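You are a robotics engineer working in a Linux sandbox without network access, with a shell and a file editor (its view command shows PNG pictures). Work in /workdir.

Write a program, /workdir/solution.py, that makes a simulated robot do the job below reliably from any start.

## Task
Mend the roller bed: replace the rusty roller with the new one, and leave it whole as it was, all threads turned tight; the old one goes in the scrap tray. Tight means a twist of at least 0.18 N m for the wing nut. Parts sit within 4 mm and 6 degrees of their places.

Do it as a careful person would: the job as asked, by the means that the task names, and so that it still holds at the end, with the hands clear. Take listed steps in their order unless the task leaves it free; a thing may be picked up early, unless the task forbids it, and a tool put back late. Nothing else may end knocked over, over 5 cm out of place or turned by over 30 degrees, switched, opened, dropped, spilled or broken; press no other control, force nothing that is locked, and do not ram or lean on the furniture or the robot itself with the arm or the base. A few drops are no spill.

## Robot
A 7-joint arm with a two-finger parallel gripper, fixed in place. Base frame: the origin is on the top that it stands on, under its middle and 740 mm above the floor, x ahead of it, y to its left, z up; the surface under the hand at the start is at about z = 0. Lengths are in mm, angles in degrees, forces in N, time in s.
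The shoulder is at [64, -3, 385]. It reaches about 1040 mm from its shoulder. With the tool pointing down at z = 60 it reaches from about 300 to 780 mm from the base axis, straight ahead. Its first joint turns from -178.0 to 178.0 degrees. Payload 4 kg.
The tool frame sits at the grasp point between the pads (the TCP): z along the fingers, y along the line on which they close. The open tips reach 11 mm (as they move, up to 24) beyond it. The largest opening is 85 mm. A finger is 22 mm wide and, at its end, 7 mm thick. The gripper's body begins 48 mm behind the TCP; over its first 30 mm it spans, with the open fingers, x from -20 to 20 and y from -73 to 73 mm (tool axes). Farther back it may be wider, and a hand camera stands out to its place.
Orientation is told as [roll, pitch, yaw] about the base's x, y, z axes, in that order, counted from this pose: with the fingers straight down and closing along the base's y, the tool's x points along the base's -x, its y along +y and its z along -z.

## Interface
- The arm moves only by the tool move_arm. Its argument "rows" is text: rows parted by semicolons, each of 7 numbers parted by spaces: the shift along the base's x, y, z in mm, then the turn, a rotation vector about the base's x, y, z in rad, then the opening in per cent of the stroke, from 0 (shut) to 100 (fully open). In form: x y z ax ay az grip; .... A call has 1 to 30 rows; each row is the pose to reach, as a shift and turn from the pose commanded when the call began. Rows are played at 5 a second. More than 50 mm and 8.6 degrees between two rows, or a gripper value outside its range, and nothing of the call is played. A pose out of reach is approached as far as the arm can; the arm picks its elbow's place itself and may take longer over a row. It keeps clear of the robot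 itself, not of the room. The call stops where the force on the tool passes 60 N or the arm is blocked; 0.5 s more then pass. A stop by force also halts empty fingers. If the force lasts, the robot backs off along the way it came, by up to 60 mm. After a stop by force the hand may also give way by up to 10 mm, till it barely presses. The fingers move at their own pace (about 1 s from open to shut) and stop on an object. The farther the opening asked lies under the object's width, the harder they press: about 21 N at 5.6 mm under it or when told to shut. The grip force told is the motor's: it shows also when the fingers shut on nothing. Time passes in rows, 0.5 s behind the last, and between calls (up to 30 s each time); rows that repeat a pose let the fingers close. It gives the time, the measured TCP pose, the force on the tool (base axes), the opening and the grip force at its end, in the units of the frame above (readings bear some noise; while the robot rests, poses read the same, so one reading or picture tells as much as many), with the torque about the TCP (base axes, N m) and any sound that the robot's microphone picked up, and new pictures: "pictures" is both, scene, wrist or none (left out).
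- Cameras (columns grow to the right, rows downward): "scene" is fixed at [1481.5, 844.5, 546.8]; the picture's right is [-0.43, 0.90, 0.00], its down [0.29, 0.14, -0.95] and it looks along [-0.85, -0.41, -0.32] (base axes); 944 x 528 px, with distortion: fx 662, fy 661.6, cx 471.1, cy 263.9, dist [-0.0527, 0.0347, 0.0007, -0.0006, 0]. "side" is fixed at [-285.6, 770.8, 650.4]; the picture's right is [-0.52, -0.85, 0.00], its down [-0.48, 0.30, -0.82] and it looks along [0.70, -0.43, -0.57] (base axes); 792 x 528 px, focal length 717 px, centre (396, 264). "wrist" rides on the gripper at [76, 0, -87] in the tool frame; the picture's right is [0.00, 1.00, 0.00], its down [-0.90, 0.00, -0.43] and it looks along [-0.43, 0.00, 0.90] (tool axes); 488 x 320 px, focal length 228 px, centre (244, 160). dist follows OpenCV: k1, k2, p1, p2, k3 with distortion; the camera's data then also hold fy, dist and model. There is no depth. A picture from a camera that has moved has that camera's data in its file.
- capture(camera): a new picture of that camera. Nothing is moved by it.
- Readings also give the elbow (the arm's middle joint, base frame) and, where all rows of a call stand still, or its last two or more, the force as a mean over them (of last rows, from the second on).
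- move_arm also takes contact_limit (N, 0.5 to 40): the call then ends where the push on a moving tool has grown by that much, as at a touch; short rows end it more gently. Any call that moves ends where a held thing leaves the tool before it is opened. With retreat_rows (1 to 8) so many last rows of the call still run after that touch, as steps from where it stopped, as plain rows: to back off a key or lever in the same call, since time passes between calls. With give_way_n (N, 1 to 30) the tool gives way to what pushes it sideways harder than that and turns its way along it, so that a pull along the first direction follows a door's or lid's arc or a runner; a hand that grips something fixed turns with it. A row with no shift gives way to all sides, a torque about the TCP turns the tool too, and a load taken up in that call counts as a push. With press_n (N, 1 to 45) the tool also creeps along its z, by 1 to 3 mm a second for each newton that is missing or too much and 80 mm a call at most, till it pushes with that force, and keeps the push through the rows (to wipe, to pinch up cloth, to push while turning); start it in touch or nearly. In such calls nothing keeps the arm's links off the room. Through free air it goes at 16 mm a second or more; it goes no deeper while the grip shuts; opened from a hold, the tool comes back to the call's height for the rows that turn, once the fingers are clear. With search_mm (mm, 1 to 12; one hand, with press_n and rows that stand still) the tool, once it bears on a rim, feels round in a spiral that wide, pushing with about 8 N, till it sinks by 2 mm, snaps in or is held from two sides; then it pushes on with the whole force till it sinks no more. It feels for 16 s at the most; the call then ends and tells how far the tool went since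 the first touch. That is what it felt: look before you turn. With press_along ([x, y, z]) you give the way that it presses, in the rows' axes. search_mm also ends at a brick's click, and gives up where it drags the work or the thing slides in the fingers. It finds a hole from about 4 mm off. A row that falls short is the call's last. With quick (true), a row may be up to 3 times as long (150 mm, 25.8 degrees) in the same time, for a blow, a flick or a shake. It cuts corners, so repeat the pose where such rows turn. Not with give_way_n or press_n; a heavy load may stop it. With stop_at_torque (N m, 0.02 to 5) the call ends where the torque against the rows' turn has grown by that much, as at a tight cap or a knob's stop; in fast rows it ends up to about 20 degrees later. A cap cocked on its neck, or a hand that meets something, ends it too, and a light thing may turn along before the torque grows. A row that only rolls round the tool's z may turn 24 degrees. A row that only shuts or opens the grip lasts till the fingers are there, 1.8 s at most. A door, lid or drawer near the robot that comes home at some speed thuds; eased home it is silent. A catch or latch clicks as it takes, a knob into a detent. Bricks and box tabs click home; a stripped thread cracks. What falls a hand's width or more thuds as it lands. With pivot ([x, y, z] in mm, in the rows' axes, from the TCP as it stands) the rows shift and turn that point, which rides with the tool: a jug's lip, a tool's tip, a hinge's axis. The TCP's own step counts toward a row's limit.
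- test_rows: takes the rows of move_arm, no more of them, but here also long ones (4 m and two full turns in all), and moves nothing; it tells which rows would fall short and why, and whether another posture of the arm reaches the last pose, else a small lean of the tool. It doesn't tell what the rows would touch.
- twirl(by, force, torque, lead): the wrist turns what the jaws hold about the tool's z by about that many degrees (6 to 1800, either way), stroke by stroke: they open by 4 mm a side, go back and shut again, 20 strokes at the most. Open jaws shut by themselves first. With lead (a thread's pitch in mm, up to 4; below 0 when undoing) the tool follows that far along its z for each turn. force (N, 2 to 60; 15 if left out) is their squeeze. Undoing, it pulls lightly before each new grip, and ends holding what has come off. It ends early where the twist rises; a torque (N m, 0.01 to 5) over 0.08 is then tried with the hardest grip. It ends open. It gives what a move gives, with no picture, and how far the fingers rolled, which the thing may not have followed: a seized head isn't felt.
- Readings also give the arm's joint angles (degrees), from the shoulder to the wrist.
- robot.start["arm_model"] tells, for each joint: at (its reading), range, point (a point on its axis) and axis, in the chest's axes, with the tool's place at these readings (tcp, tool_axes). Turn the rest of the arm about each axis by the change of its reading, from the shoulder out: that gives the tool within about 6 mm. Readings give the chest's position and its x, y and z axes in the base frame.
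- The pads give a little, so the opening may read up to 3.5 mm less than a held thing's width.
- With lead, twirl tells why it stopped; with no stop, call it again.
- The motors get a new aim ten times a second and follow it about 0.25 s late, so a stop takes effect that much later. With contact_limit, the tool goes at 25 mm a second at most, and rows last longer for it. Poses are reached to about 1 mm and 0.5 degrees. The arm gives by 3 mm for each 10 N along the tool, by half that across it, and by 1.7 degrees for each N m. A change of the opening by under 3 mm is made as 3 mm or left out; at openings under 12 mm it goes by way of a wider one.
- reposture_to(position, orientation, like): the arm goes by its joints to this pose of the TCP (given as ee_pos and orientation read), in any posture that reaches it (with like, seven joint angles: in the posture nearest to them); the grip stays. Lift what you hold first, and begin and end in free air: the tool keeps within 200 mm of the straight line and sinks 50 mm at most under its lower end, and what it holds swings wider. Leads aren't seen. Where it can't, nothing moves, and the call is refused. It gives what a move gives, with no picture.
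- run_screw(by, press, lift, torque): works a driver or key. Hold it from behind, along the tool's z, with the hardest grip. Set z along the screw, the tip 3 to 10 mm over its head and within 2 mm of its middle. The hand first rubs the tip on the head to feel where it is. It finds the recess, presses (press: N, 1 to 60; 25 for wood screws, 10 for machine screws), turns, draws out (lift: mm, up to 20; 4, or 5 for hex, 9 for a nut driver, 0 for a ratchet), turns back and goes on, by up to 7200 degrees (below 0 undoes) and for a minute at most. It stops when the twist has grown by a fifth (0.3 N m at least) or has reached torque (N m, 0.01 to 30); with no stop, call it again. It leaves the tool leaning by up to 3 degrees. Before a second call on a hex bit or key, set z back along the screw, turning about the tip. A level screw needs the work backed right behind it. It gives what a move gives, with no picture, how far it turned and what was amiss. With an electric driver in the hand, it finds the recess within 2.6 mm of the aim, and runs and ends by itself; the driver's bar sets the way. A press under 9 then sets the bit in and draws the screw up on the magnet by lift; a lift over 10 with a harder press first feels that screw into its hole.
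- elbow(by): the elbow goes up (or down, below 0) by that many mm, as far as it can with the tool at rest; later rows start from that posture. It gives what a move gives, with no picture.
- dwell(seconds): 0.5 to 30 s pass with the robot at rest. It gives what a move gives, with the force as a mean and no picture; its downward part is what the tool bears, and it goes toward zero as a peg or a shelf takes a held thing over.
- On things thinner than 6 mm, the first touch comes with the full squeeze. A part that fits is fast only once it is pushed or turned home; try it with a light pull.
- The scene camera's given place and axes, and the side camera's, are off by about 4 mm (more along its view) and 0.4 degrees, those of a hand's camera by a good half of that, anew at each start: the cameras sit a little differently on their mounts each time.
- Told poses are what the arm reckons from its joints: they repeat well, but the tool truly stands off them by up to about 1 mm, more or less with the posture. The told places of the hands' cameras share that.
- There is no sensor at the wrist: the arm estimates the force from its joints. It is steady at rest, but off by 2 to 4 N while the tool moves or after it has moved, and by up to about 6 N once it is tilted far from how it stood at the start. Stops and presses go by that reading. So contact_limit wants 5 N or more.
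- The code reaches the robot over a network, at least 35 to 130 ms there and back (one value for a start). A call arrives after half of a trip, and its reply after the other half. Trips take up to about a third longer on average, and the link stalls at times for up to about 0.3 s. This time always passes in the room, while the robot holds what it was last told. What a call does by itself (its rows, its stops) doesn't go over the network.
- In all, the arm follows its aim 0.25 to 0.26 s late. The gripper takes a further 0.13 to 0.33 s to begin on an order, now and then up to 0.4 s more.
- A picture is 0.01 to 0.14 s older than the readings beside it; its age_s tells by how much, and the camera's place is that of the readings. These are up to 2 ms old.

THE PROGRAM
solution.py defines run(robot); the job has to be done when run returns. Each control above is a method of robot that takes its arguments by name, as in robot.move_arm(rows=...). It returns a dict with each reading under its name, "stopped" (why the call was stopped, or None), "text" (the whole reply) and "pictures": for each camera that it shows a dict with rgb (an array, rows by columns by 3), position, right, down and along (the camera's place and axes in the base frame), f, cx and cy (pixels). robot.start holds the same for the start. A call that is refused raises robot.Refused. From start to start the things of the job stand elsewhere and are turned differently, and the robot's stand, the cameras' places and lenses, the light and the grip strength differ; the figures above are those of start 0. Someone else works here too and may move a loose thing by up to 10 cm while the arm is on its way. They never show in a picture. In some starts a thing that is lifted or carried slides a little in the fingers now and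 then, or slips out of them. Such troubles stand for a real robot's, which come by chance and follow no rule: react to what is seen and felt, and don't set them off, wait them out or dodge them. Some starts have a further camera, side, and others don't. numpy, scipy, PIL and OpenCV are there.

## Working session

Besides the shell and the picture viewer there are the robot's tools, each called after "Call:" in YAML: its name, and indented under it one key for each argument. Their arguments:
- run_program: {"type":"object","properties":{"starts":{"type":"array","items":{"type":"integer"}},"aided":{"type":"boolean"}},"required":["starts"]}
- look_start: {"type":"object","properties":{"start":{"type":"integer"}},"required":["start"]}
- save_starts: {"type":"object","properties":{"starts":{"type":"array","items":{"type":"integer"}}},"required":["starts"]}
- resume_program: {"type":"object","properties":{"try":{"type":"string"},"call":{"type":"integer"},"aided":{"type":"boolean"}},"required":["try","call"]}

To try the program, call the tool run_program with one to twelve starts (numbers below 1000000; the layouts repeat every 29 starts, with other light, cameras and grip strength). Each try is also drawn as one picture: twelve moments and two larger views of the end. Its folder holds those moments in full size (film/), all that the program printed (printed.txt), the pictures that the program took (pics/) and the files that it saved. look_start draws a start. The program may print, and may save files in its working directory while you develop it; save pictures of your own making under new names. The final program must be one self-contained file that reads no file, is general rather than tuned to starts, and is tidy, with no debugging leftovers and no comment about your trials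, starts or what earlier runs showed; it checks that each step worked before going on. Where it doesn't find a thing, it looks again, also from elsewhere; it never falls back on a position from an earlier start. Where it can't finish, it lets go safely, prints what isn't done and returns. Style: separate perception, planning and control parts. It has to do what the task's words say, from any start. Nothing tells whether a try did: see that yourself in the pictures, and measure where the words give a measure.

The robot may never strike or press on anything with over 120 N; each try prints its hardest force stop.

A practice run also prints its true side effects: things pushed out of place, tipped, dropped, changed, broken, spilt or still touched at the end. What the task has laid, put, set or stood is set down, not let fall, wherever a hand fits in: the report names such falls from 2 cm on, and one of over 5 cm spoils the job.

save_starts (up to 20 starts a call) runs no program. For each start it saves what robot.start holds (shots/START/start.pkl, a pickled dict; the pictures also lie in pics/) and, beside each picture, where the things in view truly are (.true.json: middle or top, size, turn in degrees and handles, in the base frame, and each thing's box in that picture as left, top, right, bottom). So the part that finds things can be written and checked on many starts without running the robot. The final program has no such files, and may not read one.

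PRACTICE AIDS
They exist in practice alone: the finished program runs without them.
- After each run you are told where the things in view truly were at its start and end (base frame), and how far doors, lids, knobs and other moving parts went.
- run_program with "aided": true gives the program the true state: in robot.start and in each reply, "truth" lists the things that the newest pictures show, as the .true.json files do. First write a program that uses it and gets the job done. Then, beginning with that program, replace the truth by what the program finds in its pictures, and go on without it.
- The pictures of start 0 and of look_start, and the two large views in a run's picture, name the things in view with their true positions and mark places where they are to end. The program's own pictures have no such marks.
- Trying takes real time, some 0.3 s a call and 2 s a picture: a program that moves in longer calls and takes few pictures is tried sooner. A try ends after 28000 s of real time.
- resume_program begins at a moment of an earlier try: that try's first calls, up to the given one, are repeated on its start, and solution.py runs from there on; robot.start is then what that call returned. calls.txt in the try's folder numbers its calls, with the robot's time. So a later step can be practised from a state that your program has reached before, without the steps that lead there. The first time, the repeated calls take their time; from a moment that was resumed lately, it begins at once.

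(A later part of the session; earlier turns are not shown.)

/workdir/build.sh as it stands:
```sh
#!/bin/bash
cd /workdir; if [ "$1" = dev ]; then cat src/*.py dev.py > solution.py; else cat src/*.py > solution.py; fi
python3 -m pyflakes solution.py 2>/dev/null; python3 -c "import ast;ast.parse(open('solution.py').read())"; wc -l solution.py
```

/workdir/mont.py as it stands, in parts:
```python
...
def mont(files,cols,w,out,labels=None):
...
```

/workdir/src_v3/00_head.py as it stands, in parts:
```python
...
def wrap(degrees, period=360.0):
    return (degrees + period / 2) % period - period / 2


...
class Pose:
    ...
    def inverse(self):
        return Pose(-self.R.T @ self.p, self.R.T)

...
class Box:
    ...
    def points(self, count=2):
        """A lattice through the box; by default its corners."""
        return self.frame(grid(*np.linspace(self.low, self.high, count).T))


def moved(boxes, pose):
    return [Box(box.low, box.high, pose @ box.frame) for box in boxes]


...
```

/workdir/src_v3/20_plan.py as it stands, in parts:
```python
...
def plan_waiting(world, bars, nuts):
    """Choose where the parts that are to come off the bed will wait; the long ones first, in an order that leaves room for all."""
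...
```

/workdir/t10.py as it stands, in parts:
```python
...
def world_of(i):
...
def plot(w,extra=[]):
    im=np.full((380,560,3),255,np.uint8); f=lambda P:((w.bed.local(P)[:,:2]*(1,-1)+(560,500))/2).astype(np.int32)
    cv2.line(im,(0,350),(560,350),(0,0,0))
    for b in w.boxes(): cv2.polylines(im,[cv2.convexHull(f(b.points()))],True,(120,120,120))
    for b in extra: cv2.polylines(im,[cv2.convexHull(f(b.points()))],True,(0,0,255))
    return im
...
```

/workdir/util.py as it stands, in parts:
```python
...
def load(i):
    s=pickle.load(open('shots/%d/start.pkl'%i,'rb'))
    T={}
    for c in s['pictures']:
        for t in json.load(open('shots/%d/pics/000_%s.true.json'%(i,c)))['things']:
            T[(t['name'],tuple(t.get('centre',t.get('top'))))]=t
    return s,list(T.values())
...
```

Call:
run_program:
  starts: [107,103]
  aided: true

```text
start 107: the program ran to its end; ended at 15 s after 21 calls; force stops 0; side effects: none; picture: runs/044_start107/film.png
truly, at the start (base frame, mm): roller middle [236.0, 335.0, 47.0], turned 45.0 degrees; roller middle [281.0, 380.0, 47.0], turned 45.0 degrees; new roller middle [197.0, 253.0, 22.0], turned 54.0 degrees; roller middle [372.0, 471.0, 47.0], turned 45.0 degrees; side guide middle [371.0, 336.0, 68.0], turned 45.0 degrees; side guide middle [237.0, 470.0, 68.0], turned 45.0 degrees; gauge bridge middle [304.0, 403.0, 97.0], turned 45.0 degrees; wing nut middle [371.0, 336.0, 123.0], turned 45.0 degrees; wing nut middle [237.0, 470.0, 123.0], turned 45.0 degrees; rusty roller middle [327.0, 426.0, 47.0], turned 45.0 degrees; bed scrap top [488.0, 729.0, 4.0], turned 63.0 degrees; leaflet middle [66.0, 647.0, 133.0], turned 50.0 degrees
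truly, at the end (base frame, mm): roller middle [236.0, 335.0, 47.0], turned 45.0 degrees; roller middle [281.0, 380.0, 47.0], turned 45.0 degrees; new roller middle [197.0, 253.0, 22.0], turned 54.0 degrees; roller middle [372.0, 471.0, 47.0], turned 45.0 degrees; side guide middle [371.0, 336.0, 68.0], turned 45.0 degrees; side guide middle [237.0, 470.0, 68.0], turned 45.0 degrees; gauge bridge middle [304.0, 403.0, 97.0], turned 45.0 degrees; wing nut middle [371.0, 336.0, 123.0], turned 45.0 degrees; wing nut middle [237.0, 470.0, 123.0], turned 45.0 degrees; rusty roller middle [327.0, 426.0, 47.0], turned 45.0 degrees; bed scrap top [488.0, 729.0, 4.0], turned 63.0 degrees; leaflet middle [66.0, 647.0, 133.0], turned 50.0 degrees
Stopped: the roller bed is nowhere to be seen. Not done: find the things and mend the bed.
back #15 calls 18 t 15.1

start 103: the program ran to its end; ended at 439 s after 238 calls; force stops 0; side effects: none; picture: runs/044_start103/film.png
truly, at the start (base frame, mm): roller middle [655.0, -117.0, 47.0], turned 135.0 degrees; roller middle [610.0, -72.0, 47.0], turned 135.0 degrees; new roller middle [737.0, -228.0, 27.0], turned 135.0 degrees; roller middle [519.0, 19.0, 47.0], turned 135.0 degrees; side guide middle [654.0, 18.0, 68.0], turned 135.0 degrees; side guide middle [520.0, -116.0, 68.0], turned 135.0 degrees; gauge bridge middle [587.0, -49.0, 97.0], turned 135.0 degrees; wing nut middle [654.0, 18.0, 123.0], turned 135.0 degrees; wing nut middle [520.0, -116.0, 123.0], turned 135.0 degrees; rusty roller middle [564.0, -27.0, 47.0], turned 135.0 degrees; bed scrap top [340.0, 127.0, 4.0], turned 124.0 degrees; leaflet middle [432.0, -290.0, 133.0], turned 144.0 degrees
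truly, at the end (base frame, mm): roller middle [655.0, -117.0, 47.0], turned 135.0 degrees; roller middle [610.0, -72.0, 47.0], turned 135.0 degrees; new roller middle [737.0, -228.0, 27.0], turned 135.0 degrees; roller middle [519.0, 19.0, 47.0], turned 135.0 degrees; side guide middle [654.0, 18.0, 68.0], turned 135.0 degrees; side guide middle [419.0, -142.0, 17.0], turned 148.0 degrees; gauge bridge middle [291.0, 279.0, 15.0], turned 135.0 degrees; wing nut middle [732.0, 40.0, 11.0], turned -105.0 degrees; wing nut middle [420.0, -121.0, 20.0], turned -40.0 degrees; rusty roller middle [564.0, -27.0, 47.0], turned 135.0 degrees; bed scrap top [340.0, 127.0, 4.0], turned 124.0 degrees; leaflet middle [432.0, -291.0, 133.0], turned 144.0 degrees; scrap tray middle [340.0, 127.0, 20.0], turned 124.0 degrees
Stopped: the hand cannot get at the side guide. Not done: take off a side guide; take off a side guide; lay the rusty roller in the scrap tray; fit the new roller; put back a side guide; put back a side guide; put back the bridge; turn a wing nut on and tight; turn a wing nut on and tight.
DROP side guide i #221 z163; back #221; locate side guide #223; draw_free side guide #236; back #236 calls 239 t 438.6
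```

```bash
cd /workdir && cut -c1-330 runs/044_start107/all.txt | head -8; cut -c1-600 runs/044_start107/log.txt | head -8; echo; cut -c1-220 runs/044_start103/log.txt | head -20; tail -45 runs/044_start103/log.txt | cut -c1-220
```

```text
#0 t0.0 [-60.2 371.7 401.9][179.9   0.  180. ] aim None F [0.0, 0.0, 0.0] T [0.0, 0.0, 0.0] w 85.1 [ 90.  14. -23.  93.   5.  74.  67.] 
#1 t1.3 [-60.1 371.7 401.9][179.9   0.  180. ] aim [-60.2 371.7 401.9][179.9   0.  180. ] F [-0.3, 0.2, 0.2] T [-0.02, 0.0, -0.01] w 85.1 [ 90.  14. -23.  93.   5.  74.  67.] 
#2 t2.0 [-60.1 371.4 389.6][180.   0. 180.] aim [-60.2 371.7 401.9][179.9   0.  180. ] F [-1.0, 0.3, 1.0] T [-0.13, -0.1, 0.05] w 85.1 [ 90.  14. -23.  95.   6.  72.  66.] 
#3 t2.8 [-60.  371.4 389.7][180.    0.  178.8] aim [-60.1 371.4 389.6][180.   0. 180.] F [-0.3, 0.6, 1.9] T [-0.07, 0.0, 0.06] w 85.1 [ 90.  14. -23.  95.   6.  72.  65.] 
#4 t3.8 [-60.  371.4 389.7][180.    0.  178.8] aim [-60.  371.4 389.7][180.    0.  178.8] F [-0.3, 0.5, 1.9] T [-0.06, 0.01, 0.06] w 85.1 [ 90.  14. -23.  95.   6.  72.  65.] 
#5 t4.5 [-60.  371.4 389.7][180.    0.  178.8] aim [-60.  371.4 389.7][180.    0.  178.8] F [-0.3, 0.5, 1.8] T [-0.06, 0.01, 0.06] w 85.1 [ 90.  14. -23.  95.   6.  72.  65.] 
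#6 t5.3 [-60.  371.4 389.7][180.    0.  178.8] aim [-60.  371.4 389.7][180.    0.  178.8] F [-0.3, 0.5, 1.8] T [-0.07, 0.01, 0.05] w 85.1 [ 90.  14. -23.  95.   6.  72.  65.] 
#7 t6.0 [-60.  371.4 389.7][180.    0.  178.8] aim [-60.  371.4 389.7][180.    0.  178.8] F [-0.3, 0.5, 1.8] T [-0.08, 0.0, 0.04] w 85.1 [ 90.  14. -23.  95.   6.  72.  65.] 
> survey  #0
  SHORT #2 [-60.1 371.4 389.6][180.   0. 180.] t: 2.0 | ee_pos: [-60.1, 371.4, 389.6] | orientation: [0.0, 0.0, 0.0] | force: [-1.0, 0.3, 1.0] | wrist_torque: [-0.13, -0.1, 0.05] | gripper_width: 85.1 | grip_force: 0.1 | joint angles: [89.6, 14.0, -22.9, 94.7, 5.7, 72.4, 66.3] | elbow: [67.0, 99.9, 794.2] | out of reach, approached as far as the arm can: row 1 (row 1: the arm would meet the robot's body; short by 4.0 mm and 0.0 degrees) | joints allow a turn about the tool's z of: [
  SHORT #3 [-60.  371.4 389.7][180.    0.  178.8] t: 2.8 | ee_pos: [-60.0, 371.4, 389.7] | orientation: [0.0, 0.0, -1.2] | force: [-0.3, 0.6, 1.9] | wrist_torque: [-0.07, 0.0, 0.06] | gripper_width: 85.1 | grip_force: 0.1 | joint angles: [89.8, 14.0, -22.8, 94.8, 5.7, 72.4, 65.2] | elbow: [66.0, 98.8, 794.0] | out of reach, approached as far as the arm can: row 1 (row 1: the arm would meet the robot's body; short by 0.0 mm and 15.0 degrees) | joints allow a turn about the tool's z of: 
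  SHORT #4 [-60.  371.4 389.7][180.    0.  178.8] t: 3.8 | ee_pos: [-60.0, 371.4, 389.7] | orientation: [0.0, 0.0, -1.2] | force: [-0.3, 0.5, 1.9] | wrist_torque: [-0.06, 0.01, 0.06] | gripper_width: 85.1 | grip_force: 0.1 | joint angles: [89.7, 14.0, -22.8, 94.7, 5.7, 72.4, 65.2] | elbow: [66.0, 98.8, 794.0] | out of reach, approached as far as the arm can: row 1 (row 1: the arm would meet the robot's body; short by 20.0 mm and 0.0 degrees) | joints allow a turn about the tool's z of:
  SHORT #5 [-60.  371.4 389.7][180.    0.  178.8] t: 4.5 | ee_pos: [-60.0, 371.4, 389.7] | orientation: [0.0, 0.0, -1.2] | force: [-0.3, 0.5, 1.8] | wrist_torque: [-0.06, 0.01, 0.06] | gripper_width: 85.1 | grip_force: 0.1 | joint angles: [89.7, 14.0, -22.8, 94.8, 5.7, 72.4, 65.2] | elbow: [66.0, 98.8, 794.0] | out of reach, approached as far as the arm can: row 1 (row 1: the arm would meet the robot's body; short by 20.0 mm and 0.0 degrees) | joints allow a turn about the tool's z of:
  SHORT #6 [-60.  371.4 389.7][180.    0.  178.8] t: 5.3 | ee_pos: [-60.0, 371.4, 389.7] | orientation: [0.0, 0.0, -1.2] | force: [-0.3, 0.5, 1.8] | wrist_torque: [-0.07, 0.01, 0.05] | gripper_width: 85.1 | grip_force: 0.0 | joint angles: [89.7, 14.0, -22.8, 94.8, 5.7, 72.4, 65.2] | elbow: [66.0, 98.8, 794.0] | out of reach, approached as far as the arm can: row 1 (row 1: the arm would meet the robot's body; short by 20.0 mm and 0.0 degrees) | joints allow a turn about the tool's z of:
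  SHORT #7 [-60.  371.4 389.7][180.    0.  178.8] t: 6.0 | ee_pos: [-60.0, 371.4, 389.7] | orientation: [0.0, 0.0, -1.2] | force: [-0.3, 0.5, 1.8] | wrist_torque: [-0.08, 0.0, 0.04] | gripper_width: 85.1 | grip_force: 0.1 | joint angles: [89.7, 14.0, -22.8, 94.8, 5.7, 72.4, 65.2] | elbow: [66.0, 98.8, 794.0] | out of reach, approached as far as the arm can: row 1 (row 1: the arm would meet the robot's body; short by 20.0 mm and 0.0 degrees) | joints allow a turn about the tool's z of: 
  SHORT #8 [-60.  371.4 389.7][180.    0.  178.8] t: 6.8 | ee_pos: [-60.0, 371.4, 389.7] | orientation: [0.0, 0.0, -1.2] | force: [-0.3, 0.5, 1.8] | wrist_torque: [-0.05, 0.02, 0.06] | gripper_width: 85.1 | grip_force: 0.0 | joint angles: [89.7, 14.0, -22.8, 94.8, 5.7, 72.4, 65.2] | elbow: [66.0, 98.8, 794.0] | out of reach, approached as far as the arm can: row 1 (row 1: the arm would meet the robot's body; short by 20.0 mm and 0.0 degrees) | joints allow a turn about the tool's z of:

> survey  #0
  = [587.1 -49.4  -0.2][  0.    0.  135.1] mount [-0.3  1.5 -0.5  0.1  0.1 -0.1]
    wing nut [654.2  17.8 111.8][  0.    0.  135.1] -> [731.1  38.6   0. ][ 0.   0.  75.1]
    wing nut [ 520.  -116.7  111.8][  0.    0.  135.1] -> [ 435.1 -113.4    0. ][   0.     0.  -134.9]
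    side guide [654.2  17.8  53.8][  0.    0.  135.1] -> [571.1 198.6   0. ][  0.    0.  135.1]
    side guide [ 520.  -116.7   53.8][  0.    0.  135.1] -> [323.1 -33.4   0. ][   0.     0.  -142.4]
    bridge [587.1 -49.4  81.8][   0.     0.  -134.9] -> [291.1 278.6   0. ][   0.     0.  -134.9]
    rusty roller [564.4 -26.8  46.8][   0.     0.  -134.9] -> None
    leaflet [ 488.6 -212.8    0.2][  0.    0.  144.4] -> None
    scrap tray [340.8 127.    0.6][ 0.  0. 34.] -> None
    new roller [ 738.2 -228.1   25.4][ 0.   0.3 45. ] -> None
    roller rest [ 736.7 -227.2   -0.1][ 0.   0.  45.8] -> None
> remove wing nut #24
  > undo  #24
    > reach  #24
      grip #31 [-0.3  0.1 25.7] w16.8
      = None
    grip #36 [-0.2 -0.4 26.5] w16.8
    grip #41 [ 0.1 -0.1 26.6] w16.8
    grip #46 [-0.2  0.3 27.2] w16.8
    rises #163 False [ 519.8 -116.2  143.5]
    grip #167 [-0.3 -0.6 31.9] w16.4
    rises #170 False [ 519.7 -116.8  144.3]
    grip #174 [-0.3  0.1 32.4] w16.1
    rises #177 False [ 519.8 -116.5  145. ]
    grip #181 [-0.3 -0.6 33.7] w15.7
    rises #183 True [ 519.9 -116.5  148. ]
    = None
  > park  #184
    inspect #188 True q0.82 [-0.2  0.1 26. ][ 0.  -0.  20.4] ERR [ 1.   0.1 -0.3] yaw -1.6 tilt 1
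    #190 t358 [ 434.6 -113.4   26. ] F [0.7, -0.1, 0.9] Tz 0.26 w 15.7 stopped in row 2: the force on the tool changed by as much as was asked; the commanded pose now lies on the ro 
    inspect #191 False q0.21 [-0.2  0.1 26. ][ 0.  -0.  20.4] ERR [ 0.5  0.4 -0.1] yaw -1.0 tilt 0
    > let_go  #191
> remove bridge #193
  > take bridge #193
    still_there #196 True q0.00 [587.1 -49.4  81.8][   0.     0.  -134.9] ERR [ 0.1 -0.4 -0.2] yaw 0.1 tilt 0
    still_there #198 True q0.00 [587.1 -49.4  81.8][   0.     0.  -134.9] ERR [ 0.1 -0.4 -0.2] yaw 0.1 tilt 0
    inspect #200 True q0.97 [-16.2   0.2  32.8][ -0.2   0.  179.8] ERR [ 0.1 -0.  -1. ] yaw -0.1 tilt 0
    > lift  #200
      inspect #202 True q1.00 [-16.1   0.4  33.1][ -0.5   0.  179.9] ERR [ 0.2 -0.9 -1.8] yaw -0.0 tilt 0
  > park  #202
    inspect #205 True q1.00 [-16.3   0.5  32.3][  0.6  -0.  179.8] ERR [ 0.  -0.7  0. ] yaw 0.4 tilt 0
    #207 t384 [302.3 290.2  31.9] F [0.3, -0.8, -2.3] Tz 0.31 w 31.5 stopped in row 2: the force on the tool changed by as much as was asked; the commanded pose now lies on the ro 
    inspect #208 True q1.00 [-16.4   0.6  32. ][  0.4  -0.  180. ] ERR [ 0.2 -0.8 -0.1] yaw -0.0 tilt 0
    > let_go  #208
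> remove side guide #210
  > take side guide #210
    still_there #214 True q0.00 [ 520.  -116.7   53.8][  0.    0.  135.1] ERR [ 0.  -0.7 -0.2] yaw 0.1 tilt 0
    still_there #216 True q0.00 [ 520.  -116.7   53.8][  0.    0.  135.1] ERR [ 0.  -0.7 -0.2] yaw 0.1 tilt 0
    inspect #218 True q0.88 [ 0.8  0.3 30.2][  0.1  -0.  179.9] ERR [-0.2 -0.4 -0.6] yaw 0.1 tilt 0
    > lift  #218
      inspect #220 True q0.96 [ 0.6  0.3 29.7][  0.3  -0.  179.9] ERR [-0.4 -0.3 -0. ] yaw 0.1 tilt 0
  > park  #220
    #221 t405 [453.5 -82.4 162.6] F [0.6, 0.4, 2.2] Tz -0.01 w 0.0 stopped in row 5: the held thing left the tool; the commanded pose is now the measured one 
    ! Lost('the side guide is not where it should be')
  ! Lost('the side guide is not where it should be')
> back_off  #221
> locate side guide #223
  =  [ 412.4 -152.3    7.9][ 57.1  -0.1 147.5] ERR [-0.3 -0.4 -1.5] yaw -0.5 tilt 117
> remove side guide #236
  > take side guide #236
    > draw_free side guide #236
    ! Trouble('the hand cannot get at the side guide')
  ! Trouble('the hand cannot get at the side guide')
> back_off  #236
```

View /workdir/runs/044_start103/film.png

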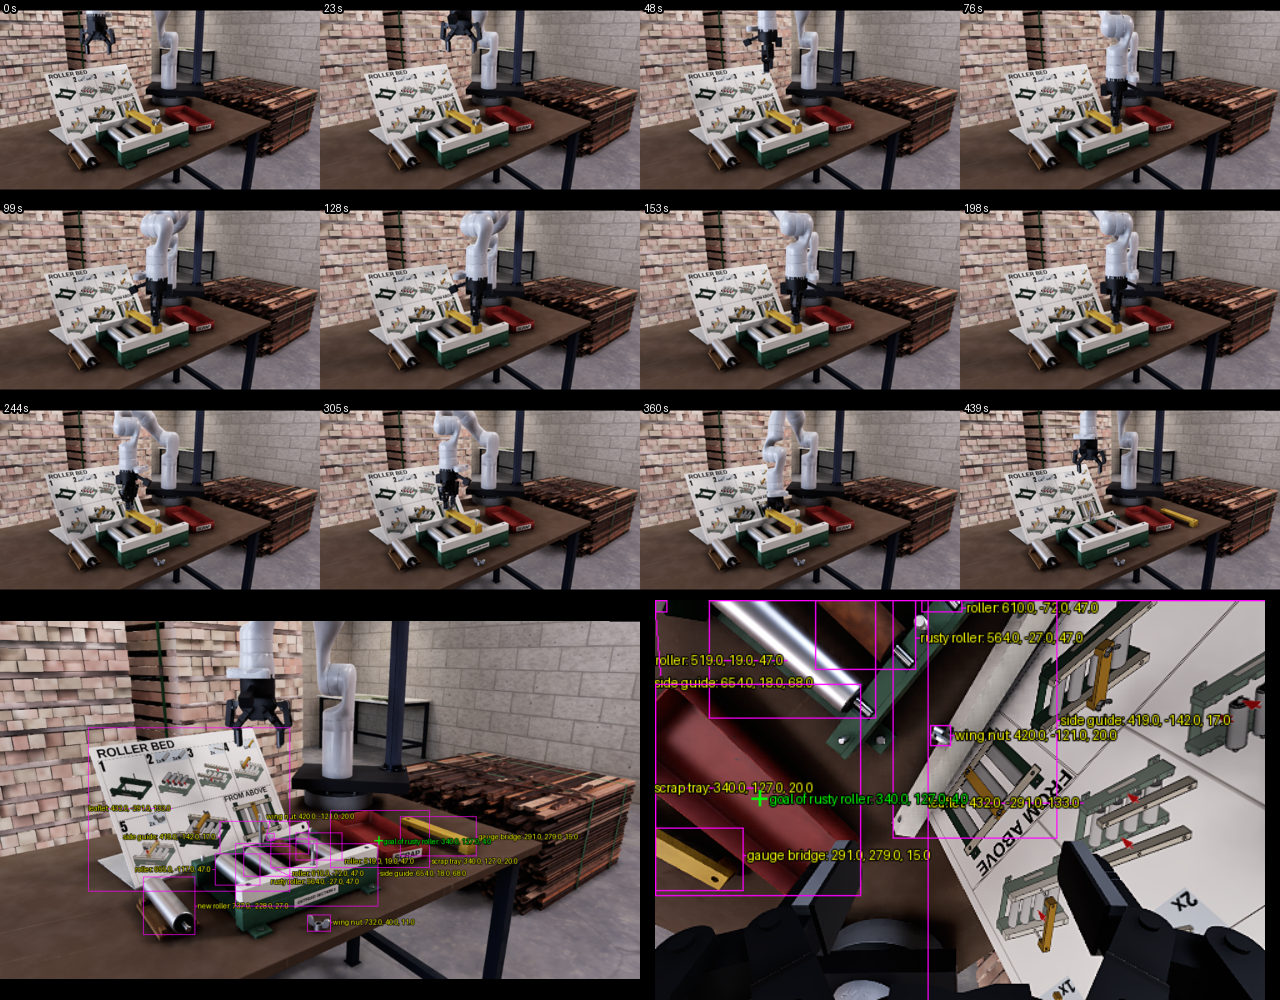

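View /workdir/runs/043_start103/film.png

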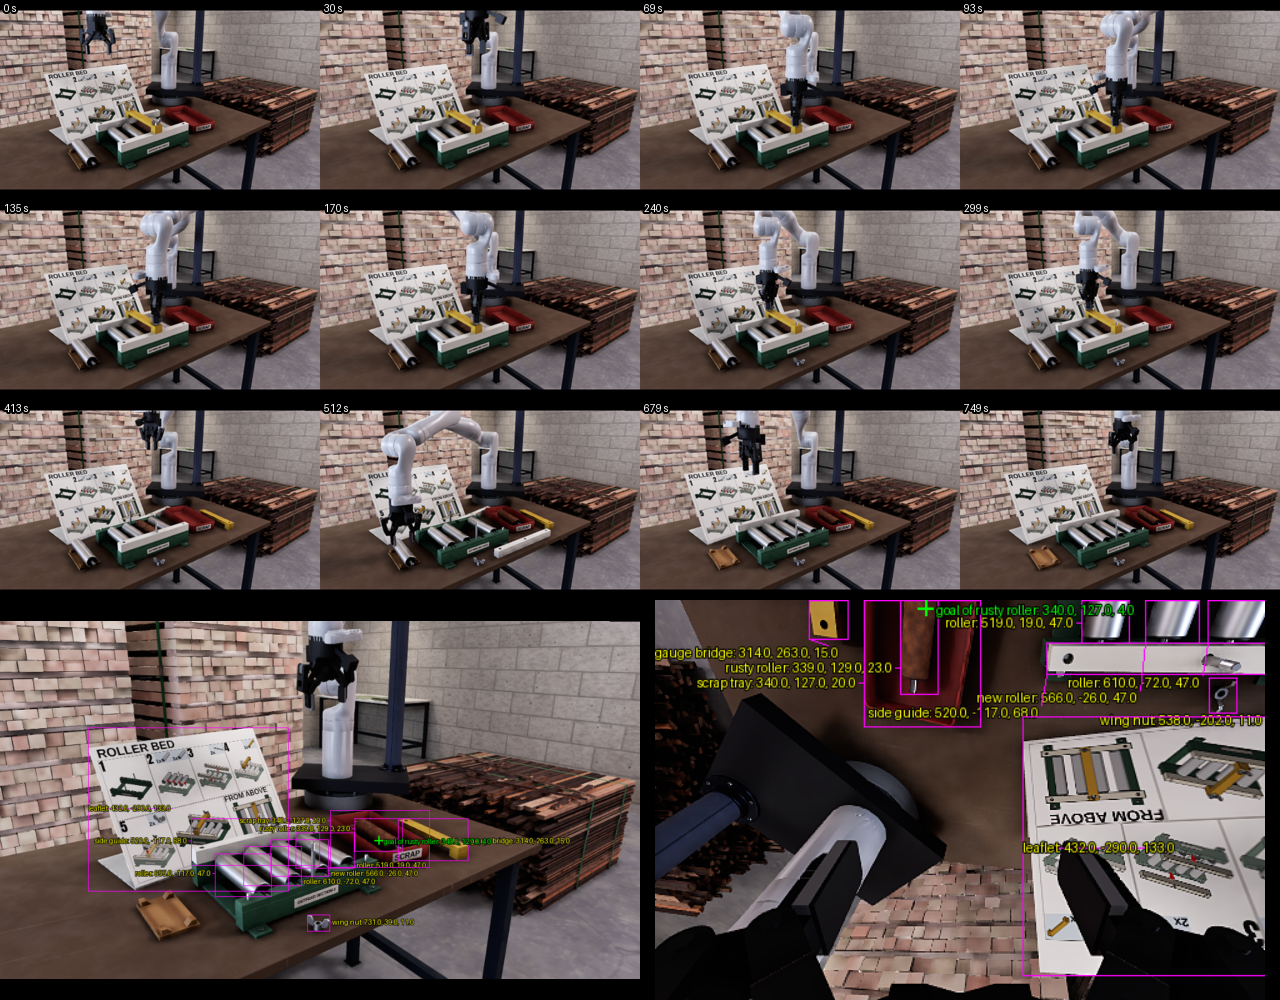

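```bash
cd /workdir && cat > wp.py <<'E'
import sys,glob,json,os,numpy as np
d=sorted(glob.glob('runs/%s*'%sys.argv[1]))[0]
for f in sorted(glob.glob(d+'/pics/*_wrist.json'),key=lambda f:int(os.path.basename(f).split('_')[0])):
    j=json.load(open(f)); R=np.array([j['right'],j['down'],j['along']]).T
    M=np.array([[0,1,0],[-.9,0,-.43],[-.43,0,.9]]).T
    T=R@np.linalg.inv(M); p=np.array(j['position'])-T@[76,0,-87]
    print(os.path.basename(f)[:3],p.round(),end=' | ')
E
python3 wp.py 043_start103
```

```text
000 [ 479. -258.  348.] | 008 [595. -46. 370.] | 012 [589. -50. 369.] | 015 [588. -50. 370.] | 019 [588. -50. 370.] | 023 [654.  16. 172.] | 026 [ 520. -117.  172.] | 030 [340. 127. 290.] | 035 [654.  17. 183.] | 129 [731.  37.  70.] | 132 [732.  38.  25.] | 139 [ 520. -117.  182.] | 223 [ 539. -203.   70.] | 227 [ 538. -202.   25.] | 236 [598. -39. 114.] | 238 [598. -39. 164.] | 244 [327. 272.  78.] | 247 [327. 272.  32.] | 258 [ 520. -117.   84.] | 260 [ 520. -117.  162.] | 263 [331. -57.  75.] | 266 [331. -57.  29.] | 279 [654.  18.  84.] | 281 [654.  17. 162.] | 284 [570. 199.  75.] | 288 [571. 199.  29.] | 297 [567. -25.  56.] | 299 [567. -25.  90.] | 303 [343. 129.  77.] | 304 [343. 129.  77.] | 307 [343. 130.  34.] | 310 [343. 130.  78.] | 315 [ 739. -224.   80.] | 318 [ 740. -227.   35.] | 320 [ 740. -227.   36.] | 322 [ 739. -226.   70.] | 330 [ 682. -211.  274.] | 333 [ 700. -218.  209.] | 335 [ 700. -218.  210.] | 340 [ 737. -226.   79.] | 343 [ 739. -229.   36.] | 345 [ 739. -229.   36.] | 347 [ 738. -229.   71.] | 351 [567. -25.  96.] | 354 [567. -25.  56.] | 357 [567. -25.  97.] | 363 [331. -58.  74.] | 366 [332. -58.  30.] | 368 [332. -58.  30.] | 370 [331. -58.  65.] | 373 [ 521. -117.  166.] | 376 [ 521. -117.   83.] | 379 [ 520. -117.  125.] | 385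 [572. 199.  74.] | 388 [572. 199.  29.] | 390 [572. 199.  29.] | 392 [571. 199.  64.] | 399 [571. 198. 279.] | 403 [571. 198. 329.] | 406 [550. -24. 254.] | 408 [550. -25. 254.] | 412 [679.  42. 309.] | 414 [ 453. -185.  309.] | 417 [ 800. -131.  303.] | 421 [ 641. -147.  266.] | 423 [ 641. -148.  266.] | 426 [ 582. -334.  303.] | 429 [495. 225. 309.] | 433 [490.  13. 256.] | 435 [490.  13. 255.] | 438 [334.  -1. 302.] | 
```

```bash
cd /workdir; for d in runs/0{17,21,25,26,27,28,33,39,40,41,42,44}_*; do [ -f $d/printed.txt ] && grep -q "DROP\|locate" $d/printed.txt && echo "$(basename $d): $(head -1 $d/printed.txt | cut -c1-60) || $(grep -o 'DROP [a-z ]* #[0-9]* z[0-9]*\|locate [a-z ]*\|stand_up\|draw_free' $d/printed.txt | tr '\n' ';' | cut -c1-200)"; done; ls -d runs/0{17,21,25,26,27,28,33,39,40,41,42,44}_* | wc -l; cat drop.sh dev_drop.py t10.py
```

```text
017_start2: Stopped: the wing nut could not be set down. Not done: turn  || locate wing nut ;DROP wing nut sli #471 z161;locate wing nut ;
017_start5: Stopped: the hand did not get through (None). Not done: put  || DROP bridge slipp #342 z61;locate bridge ;
017_start7: Stopped: the wing nut is nowhere to be seen. Not done: turn  || DROP wing nut sli #455 z162;locate wing nut ;
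017_start8: Stopped: too many tries with the wing nut. Not done: turn a  || locate wing nut ;
021_start0: Stopped: there is no room to stand the bridge up. Not done:  || DROP bridge is no #341 z170;locate bridge ;stand_up;
021_start5: Stopped: the side guide is not where it should be. Not done: || DROP side guide i #294 z65;locate side guide ;stand_up;locate side guide ;stand_up;locate side guide ;stand_up;locate side guide ;stand_up;locate side guide ;stand_up;locate side guide ;stand_up;locat
021_start9: Stopped: the rusty roller is not where it should be. Not don || locate rusty roller ;locate rusty roller ;locate rusty roller ;locate rusty roller ;locate rusty roller ;locate rusty roller ;locate rusty roller ;locate rusty roller ;
025_start1: Stopped: the hand cannot get at the wing nut. Not done: take || DROP wing nut is  #185 z165;locate wing nut ;stand_up;
025_start3: The roller bed is mended. || DROP wing nut is  #181 z164;locate wing nut ;DROP side guide i #261 z163;locate side guide ;DROP bridge is no #370 z178;locate bridge ;
025_start4: The roller bed is mended. || DROP wing nut is  #190 z40;locate wing nut ;DROP new roller i #286 z176;locate new roller ;DROP new roller i #307 z95;locate new roller ;
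025_start6: Stopped: the hand cannot get at the side guide. Not done: pu || DROP wing nut is  #102 z57;locate wing nut ;DROP wing nut is  #194 z165;DROP side guide i #272 z161;locate side guide ;locate side guide ;
025_start7: Stopped: the wing nut is not where it should be. Not done: t || DROP wing nut is  #104 z165;locate wing nut ;locate wing nut ;DROP wing nut is  #240 z115;locate wing nut ;DROP wing nut is  #262 z60;locate wing nut ;DROP side guide i #325 z52;locate side guide ;DRO
025_start9: The roller bed is mended. || locate rusty roller ;DROP side guide i #312 z165;locate side guide ;DROP wing nut is  #483 z166;locate wing nut ;
026_start0: The roller bed is mended. || DROP wing nut is  #361 z165;locate wing nut ;
026_start7: Stopped: the hand did not get through. Not done: put back a  || DROP new roller i #278 z70;locate new roller ;
026_start8: Stopped: row 1 steps farther than a row can; nothing moved.  || DROP wing nut is  #441 z165;locate wing nut ;
028_start11: The roller bed is mended. || locate side guide ;
028_start13: The roller bed is mended. || locate new roller ;
028_start14: The roller bed is mended. || locate rusty roller ;
028_start8: The roller bed is mended. || DROP bridge is no #365 z66;locate bridge ;
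033_start26: The roller bed is mended. || locate rusty roller ;locate side guide ;locate wing nut ;
033_start32: The roller bed is mended. || DROP wing nut is  #470 z165;locate wing nut ;
040_start53: The roller bed is mended. || locate wing nut ;
040_start56: Stopped: the bridge could not be set down. Not done: put bac || locate bridge ;
040_start58: The roller bed is mended. || DROP side guide i #230 z163;locate side guide ;locate wing nut ;draw_free;locate wing nut ;DROP wing nut is  #422 z165;locate wing nut ;
042_start49: The roller bed is mended. || locate side guide ;
042_start60: The roller bed is mended. || locate side guide ;
044_start103: Stopped: the hand cannot get at the side guide. Not done: ta || DROP side guide i #221 z163;locate side guide ;draw_free;
63
#!/bin/bash
# usage: drop.sh chance most which
./build.sh dev >/dev/null; echo "CHANCE, MOST, WHICH = $1, $2, '$3'" >> solution.py; cat dev_drop.py >> solution.py

# ---- induced drops (development) ----
_R = np.random.default_rng(); _D = dict(left=None, who=None, count={})
_follow = Arm.follow
def _follow2(self, poses, **k):
    w = _S['job'].worker; poses = list(poses)
    if w.held is None or 'stop_at_torque' in k:
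        if w.held is None: _D['who'] = None
        return _follow(self, poses, **k)
    if _D['who'] is not w.held:
        _D['who'] = w.held; n = _D['count'].get(w.held, 0)
        _D['left'] = _R.uniform(20, 300) if self.aim.p[2] < 55 and _R.random() < CHANCE and n < MOST and w.held.kind.name in WHICH else 1e9
    at = self.aim
    for i, p in enumerate(poses):
        d = at.distance(p)
        if d > _D['left']:
            _follow(self, poses[:i] + [at.toward(p, _D['left'] / d)], **k)
            _D['count'][w.held] = _D['count'].get(w.held, 0) + 1; _D['left'] = 1e9
            self.opening = self.width + 14
            rest = poses[i:i + 3]; rest = rest if rest[-1].p[2] >= self.aim.p[2] - 1 else [self.aim]
            _follow(self, rest); self.play([self.STILL] * 2); self.set_opening(0)
            return False
        _D['left'] -= d; at = p
    return _follow(self, poses, **k)
Arm.follow = _follow2
from lib import *
import sys
np.set_printoptions(precision=0,suppress=True,linewidth=200)
class FakeBench(Bench):
    def __init__(s,bed):
        s.corner=bed.p[:2]-s.REACH; o=np.arange(0,2*s.REACH,s.CELL)
        P=bed.local(grid(s.corner[0]+o,s.corner[1]+o,[0]).reshape(len(o),-1,3).transpose(1,0,2))
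        s.bare=(P[...,1]>-200)&(P[...,1]<420)&(abs(P[...,0])<480); s.top=s.bare.astype(np.uint8)
def world_of(i):
    T=util.load(i)[1]
    if i+29<40: T+=util.load(i+29)[1]
    for k,S in SV.items():
        if k==i: T+=[t for d in S['data'] for t in d['truth']]
    b=tr(T,'gauge bridge')[0]; bed=Pose.flat(*b['centre'][:2],b['yaw']); t=tr(T,'bed scrap')[0]
    if bed.local(t['top'])[0]<0: bed=bed.turned('z',180)
    w=World(); w.bed=bed; w.bench=FakeBench(bed); w.fixed+=moved(FRAME_BOXES,bed)+moved(REST_BOXES,bed@Pose.flat(-235,20,90))
    for x in (-96,-32,96): w.fixed+=moved(ROLLER_BOXES,bed@Pose.flat(x,0,90,47))
    for l in tr(T,'leaflet')[:1]: w.fixed+=moved(LEAFLET_BOXES,Pose.flat(*l['centre'][:2],l['yaw'])@Pose((0,-96.5,0)))
    def seated(k,p): p=bed@p; return Thing(k,p,p)
    r=(tr(T,'new roller') or [dict(centre=bed((-235,20,27)),yaw=bed.yaw)])[0]
    w.things=[seated(GUIDE,Pose((0,y,54))) for y in(-95,95)]+[seated(BRIDGE,Pose.flat(0,0,90,82))]+[seated(NUT,Pose((0,y,112))) for y in(-95,95)]+[seated(RUSTY_ROLLER,Pose.flat(32,0,90,47)),Thing(NEW_ROLLER,Pose.flat(*r['centre'][:2],r['yaw']+90,r['centre'][2])),Thing(TRAY,Pose.flat(*t['top'][:2],t['yaw']+90))]
    return w
SV=dict(surveys())
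def plot(w,extra=[]):
    im=np.full((380,560,3),255,np.uint8); f=lambda P:((w.bed.local(P)[:,:2]*(1,-1)+(560,500))/2).astype(np.int32)
    cv2.line(im,(0,350),(560,350),(0,0,0))
    for b in w.boxes(): cv2.polylines(im,[cv2.convexHull(f(b.points()))],True,(120,120,120))
    for b in extra: cv2.polylines(im,[cv2.convexHull(f(b.points()))],True,(0,0,255))
    return im
if __name__=='__main__':
  ims=[]
  for i in range(29):
    w=world_of(i); t0=time.time()
    try:
        plan_waiting(w,w.things[:3],w.things[3:5])
        t1=time.time()
        for th in w.things[:5]: th.pose=th.parking
        rusty,new,tray=w.things[5:]
        g=plan_grip(w,rusty,lambda h:plan_scrapping(w,rusty,h,tray)[0]); sp=plan_scrapping(w,rusty,g.hold,tray)[1]; rusty.pose=sp; st=sp@g.hold.inverse()
        g2=plan_grip(w,new,lambda h:plan_setting(w,new,h,rusty.seat)[0])
        lean=lambda t:round(np.degrees(np.arccos(min(1,-t.R[2,2]))))
        print(i,'scrap lean',lean(g.tool),lean(st),'drop',round(sp.p[2]-23),'| new lean',lean(g2.tool),g2.hold.p,g2.opening,round(hand_cost(g2.tool,g2.opening,w.obstacles(new))),plan_setting(w,new,g2.hold,rusty.seat)[0],round(t1-t0,1),round(time.time()-t1,1))
        ims.append(plot(w,[b for th in w.things[:5] for b in th.boxes]+moved(finger_boxes(48)[1:],g2.tool)))
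    except Exception as e: print(i,'FAIL',repr(e)); ims.append(plot(w))
  mont.mont(ims,6,330,'v/a.png',list(range(29)))ls: cannot access 'runs/041_*': No such file or directory
```

```bash
cd /workdir && cat > t37.py <<'E'
from t10 import *
ims=[]
for i in range(29):
    w=world_of(i); t0=time.time()
    plan_waiting(w,w.things[:3],w.things[3:5])
    s=''
    for th in w.things[:5]:
        q=w.bed.inverse()@th.parking; e=min(b.points()[:,1].min() for b in moved(th.kind.boxes,q))+200
        s+=' | %4.0f %4.0f y%4.0f e%3.0f'%(q.p[0],q.p[1],wrap(q.yaw,180),e)
        th.pose=th.parking
    print('%2d'%i,s,round(time.time()-t0,1))
    ims.append(plot(w,[b for th in w.things[:5] for b in th.boxes]))
mont.mont(ims,6,330,'v/a.png',list(range(29)))
E
python3 t37.py
```

```text
 0  |  200    8 y -90 e 58 |    0  184 y   0 e372 | -272  176 y -23 e320 |   72 -160 y -90 e 20 |  176  224 y   0 e416 3.3
 1  | -187 -164 y   0 e 24 |    0  192 y   0 e380 |   -6  266 y   0 e450 |   40 -164 y  60 e 14 | -187  243 y   0 e435 2.6
 2  |  226    0 y  75 e 52 | -243  209 y -60 e273 | -198  266 y -60 e364 |   40 -164 y  60 e 14 |  192  124 y   0 e316 6.7
 3  | -187 -164 y   0 e 24 |    0  192 y   0 e380 |   -6  266 y   0 e450 |   40 -164 y  60 e 14 | -187  243 y   0 e435 2.7
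 4  |  192 -160 y   0 e 28 |    0  184 y   0 e372 |  200  152 y  82 e243 |  -72 -160 y -90 e 20 | -200  176 y   0 e368 3.6
 5  | -187 -164 y   0 e 24 |   57  181 y   8 e350 | -283  192 y -22 e336 |   40 -164 y  60 e 14 | -266  266 y -90 e446 7.0
 6  |  187 -164 y   0 e 24 |    0  192 y   0 e380 |   -6  266 y   0 e450 |  -40 -164 y -60 e 14 | -187  243 y   0 e435 2.7
 7  |  198    6 y -90 e 56 |   -0  192 y   0 e380 | -260  181 y  52 e286 |   40 -164 y  60 e 14 |   74  141 y -90 e321 4.4
 8  |  209    6 y -83 e 55 |  141  187 y  22 e318 |  339  -68 y -45 e 44 |  -40 -164 y -60 e 14 |  -68  147 y -90 e327 2.4
 9  |  200    8 y -90 e 58 |  112  208 y  -8 e377 | -288 -104 y -15 e 53 |   48 -160 y -90 e 20 |   64  152 y -90 e332 3.0
10  |  209    6 y  82 e 55 |  283   23 y -90 e 73 |  334 -153 y   0 e 31 |   40 -164 y  60 e 14 |   74  141 y -90 e321 2.3
11  |  198    6 y  90 e 56 |   11  181 y   0 e369 | -272 -136 y   0 e 48 |  -40 -164 y -60 e 14 |  136  238 y   0 e429 4.1
12  | -192 -160 y   0 e 28 |   48  184 y   8 e353 | -296  144 y  60 e242 |   48 -160 y -90 e 20 | -144  184 y   0 e376 3.1
13  |  209    6 y -83 e 55 |    0  192 y   0 e380 |   -6  266 y   0 e450 |  -40 -164 y -60 e 14 |  158  260 y   0 e452 3.3
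14  |  209    6 y -83 e 55 |    0  192 y   0 e380 | -283  192 y -22 e336 |  -40 -164 y -60 e 14 |  -74  141 y -90 e321 4.0
15  |  187 -164 y   0 e 24 |   57  192 y  22 e324 |  288  -96 y -15 e 60 |  -40 -164 y -60 e 14 |   45  249 y   0 e440 2.2
16  |  187 -164 y   0 e 24 |   -0  192 y   0 e380 |    6  266 y   0 e450 |  -40 -164 y -60 e 14 | -158  260 y   0 e452 3.2
17  | -192 -160 y   0 e 28 |    8  184 y   0 e372 |  184   40 y -90 e132 |   48 -160 y -90 e 20 |  208  224 y   0 e416 2.4
18  |  209    6 y  82 e 55 |  -68  181 y  -7 e350 | -255  255 y  82 e345 |   40 -164 y  60 e 14 | -187  130 y   0 e322 6.2
19  |  187 -164 y   0 e 24 |   68  204 y  15 e353 |  198   -6 y -82 e 85 |    0 -170 y -30 e 13 | -113  181 y  30 e364 1.7
20  |  209    6 y -83 e 55 |   11  192 y   0 e380 | -277  198 y -38 e320 |  -40 -164 y -60 e 14 |  -74  141 y -90 e321 3.6
21  |   23  192 y   0 e380 | -266  266 y -37 e365 |  272  204 y  37 e325 |   40 -164 y  60 e 14 |   74  141 y -90 e321 6.9
22  |  187 -164 y   0 e 24 |   -0  192 y   0 e380 | -277  198 y  68 e292 |  -40 -164 y -60 e 14 |   74  141 y -90 e321 3.2
23  |  209    6 y -83 e 55 |   11  181 y   0 e369 |  266  141 y -90 e233 |  -40 -164 y -60 e 14 | -243  243 y   0 e435 3.2
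24  |  224    0 y -75 e 52 | -200  184 y  -8 e353 | -288  136 y  -8 e306 |   48 -160 y -90 e 20 |   64  152 y -90 e332 5.4
25  |  192 -160 y   0 e 28 |   72  184 y   7 e353 |  192   24 y -90 e116 |  -56 -160 y -90 e 20 | -152  192 y   0 e384 2.0
26  |  198    6 y  90 e 56 |  164  243 y -22 e375 | -147  215 y  52 e320 |  -40 -164 y -60 e 14 |  130  187 y   0 e378 2.6
27  | -187 -164 y   0 e 24 |   85  187 y   8 e355 | -215  147 y  15 e304 |   40 -164 y  60 e 14 |  221  266 y  30 e449 2.7
28  |  192 -160 y   0 e 28 |    0  192 y   0 e380 |    0  256 y   0 e440 |  -72 -160 y -90 e 20 | -168  264 y   0 e456 3.1
```

View /workdir/v/a.png

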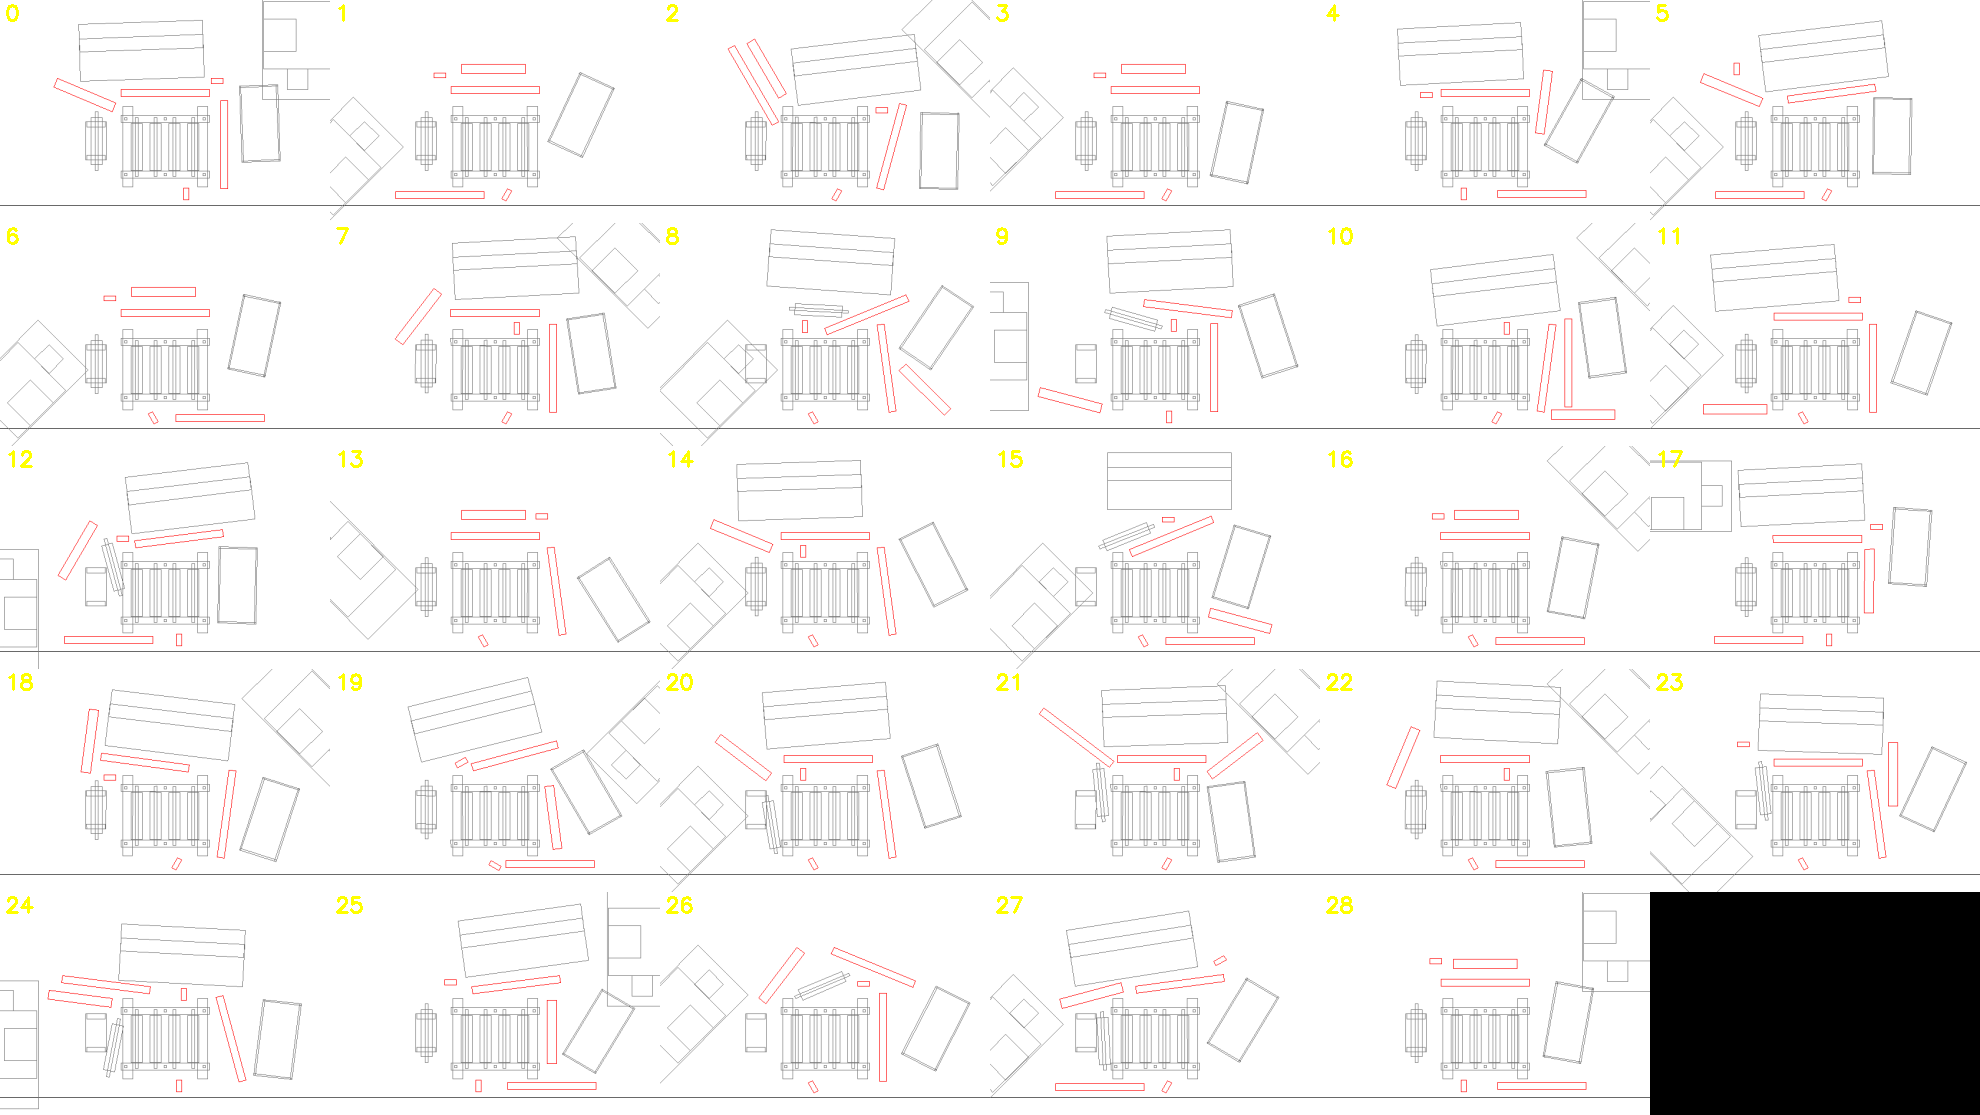

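```bash
cd /workdir && cat dev_data.py; ls runs/018_start5; python3 - <<'E'
import pickle,glob,numpy as np
np.set_printoptions(precision=0,suppress=True,linewidth=200)
d=pickle.load(open(sorted(glob.glob('runs/018*/data.pkl'))[0],'rb'))
print(type(d),len(d)); 
x=d[0] if isinstance(d,list) else d
print({k:(type(v).__name__) for k,v in x.items()})
E
```

```text
CHANCE, MOST, WHICH = 1.0, 1, ('wing nut', 'side guide', 'bridge', 'new roller', 'rusty roller')
_DATA = []
def _persist(self, thing, step):
    try: step(thing)
    except Dropped:
        w = self.worker; arm = self.arm; last = thing.pose; z = arm.pose.p[2]; ns = []
        arm.set_opening(85); arm.move(arm.aim.raised(60)); T = []
        for d, h in ((300, 90), (190, 90), (190, 30)):
            try:
                if w.look_from(last.p if not T else T[-1]['centre'] * np.array([1, 1, .5]), d, last.yaw + h, thing):
                    ns.append(_S['n'] - 1); name = {'bridge': 'gauge bridge'}.get(thing.kind.name, thing.kind.name)
                    t = [t for t in arm.reading['truth'] if t['name'] == name and not any(o is not thing and o.kind is thing.kind and np.linalg.norm(o.pose.p[:2] - t['centre'][:2]) < 8 for o in self.world.things)]
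                    T += t[:1]
            except Trouble: pass
        _DATA.append(dict(kind=thing.kind.name, last=(last.p, last.R), z=z, ns=ns, true=T[-1] if T else None, bed=(self.world.bed.p, self.world.bed.R),
                          things=[(o.kind.name, o.pose.p, o.pose.R) for o in self.world.things if o is not thing]))
        if T: thing.pose = Pose.flat(*T[-1]['centre'][:2], T[-1]['yaw'] + (0 if thing.kind in (NUT, GUIDE) else 90), T[-1]['centre'][2] - (0 if thing.kind.round else 12))
    except Trouble: self.worker.held = None; self.arm.set_opening(85); self.arm.move(self.arm.aim.raised(60))
    _pickle.dump(_DATA, open('data.pkl', 'wb')); _S['ev'] = []
Job.persist = _persist
_steps = Job.steps
Job.steps = lambda self: _steps(self)[:7]
calls.txt
data.pkl
film
film.png
log.txt
looks.pkl
pics
printed.txt
solution.py
<class 'list'> 6
{'kind': 'str', 'last': 'tuple', 'z': 'float64', 'ns': 'list', 'true': 'dict', 'bed': 'tuple', 'things': 'list'}
```

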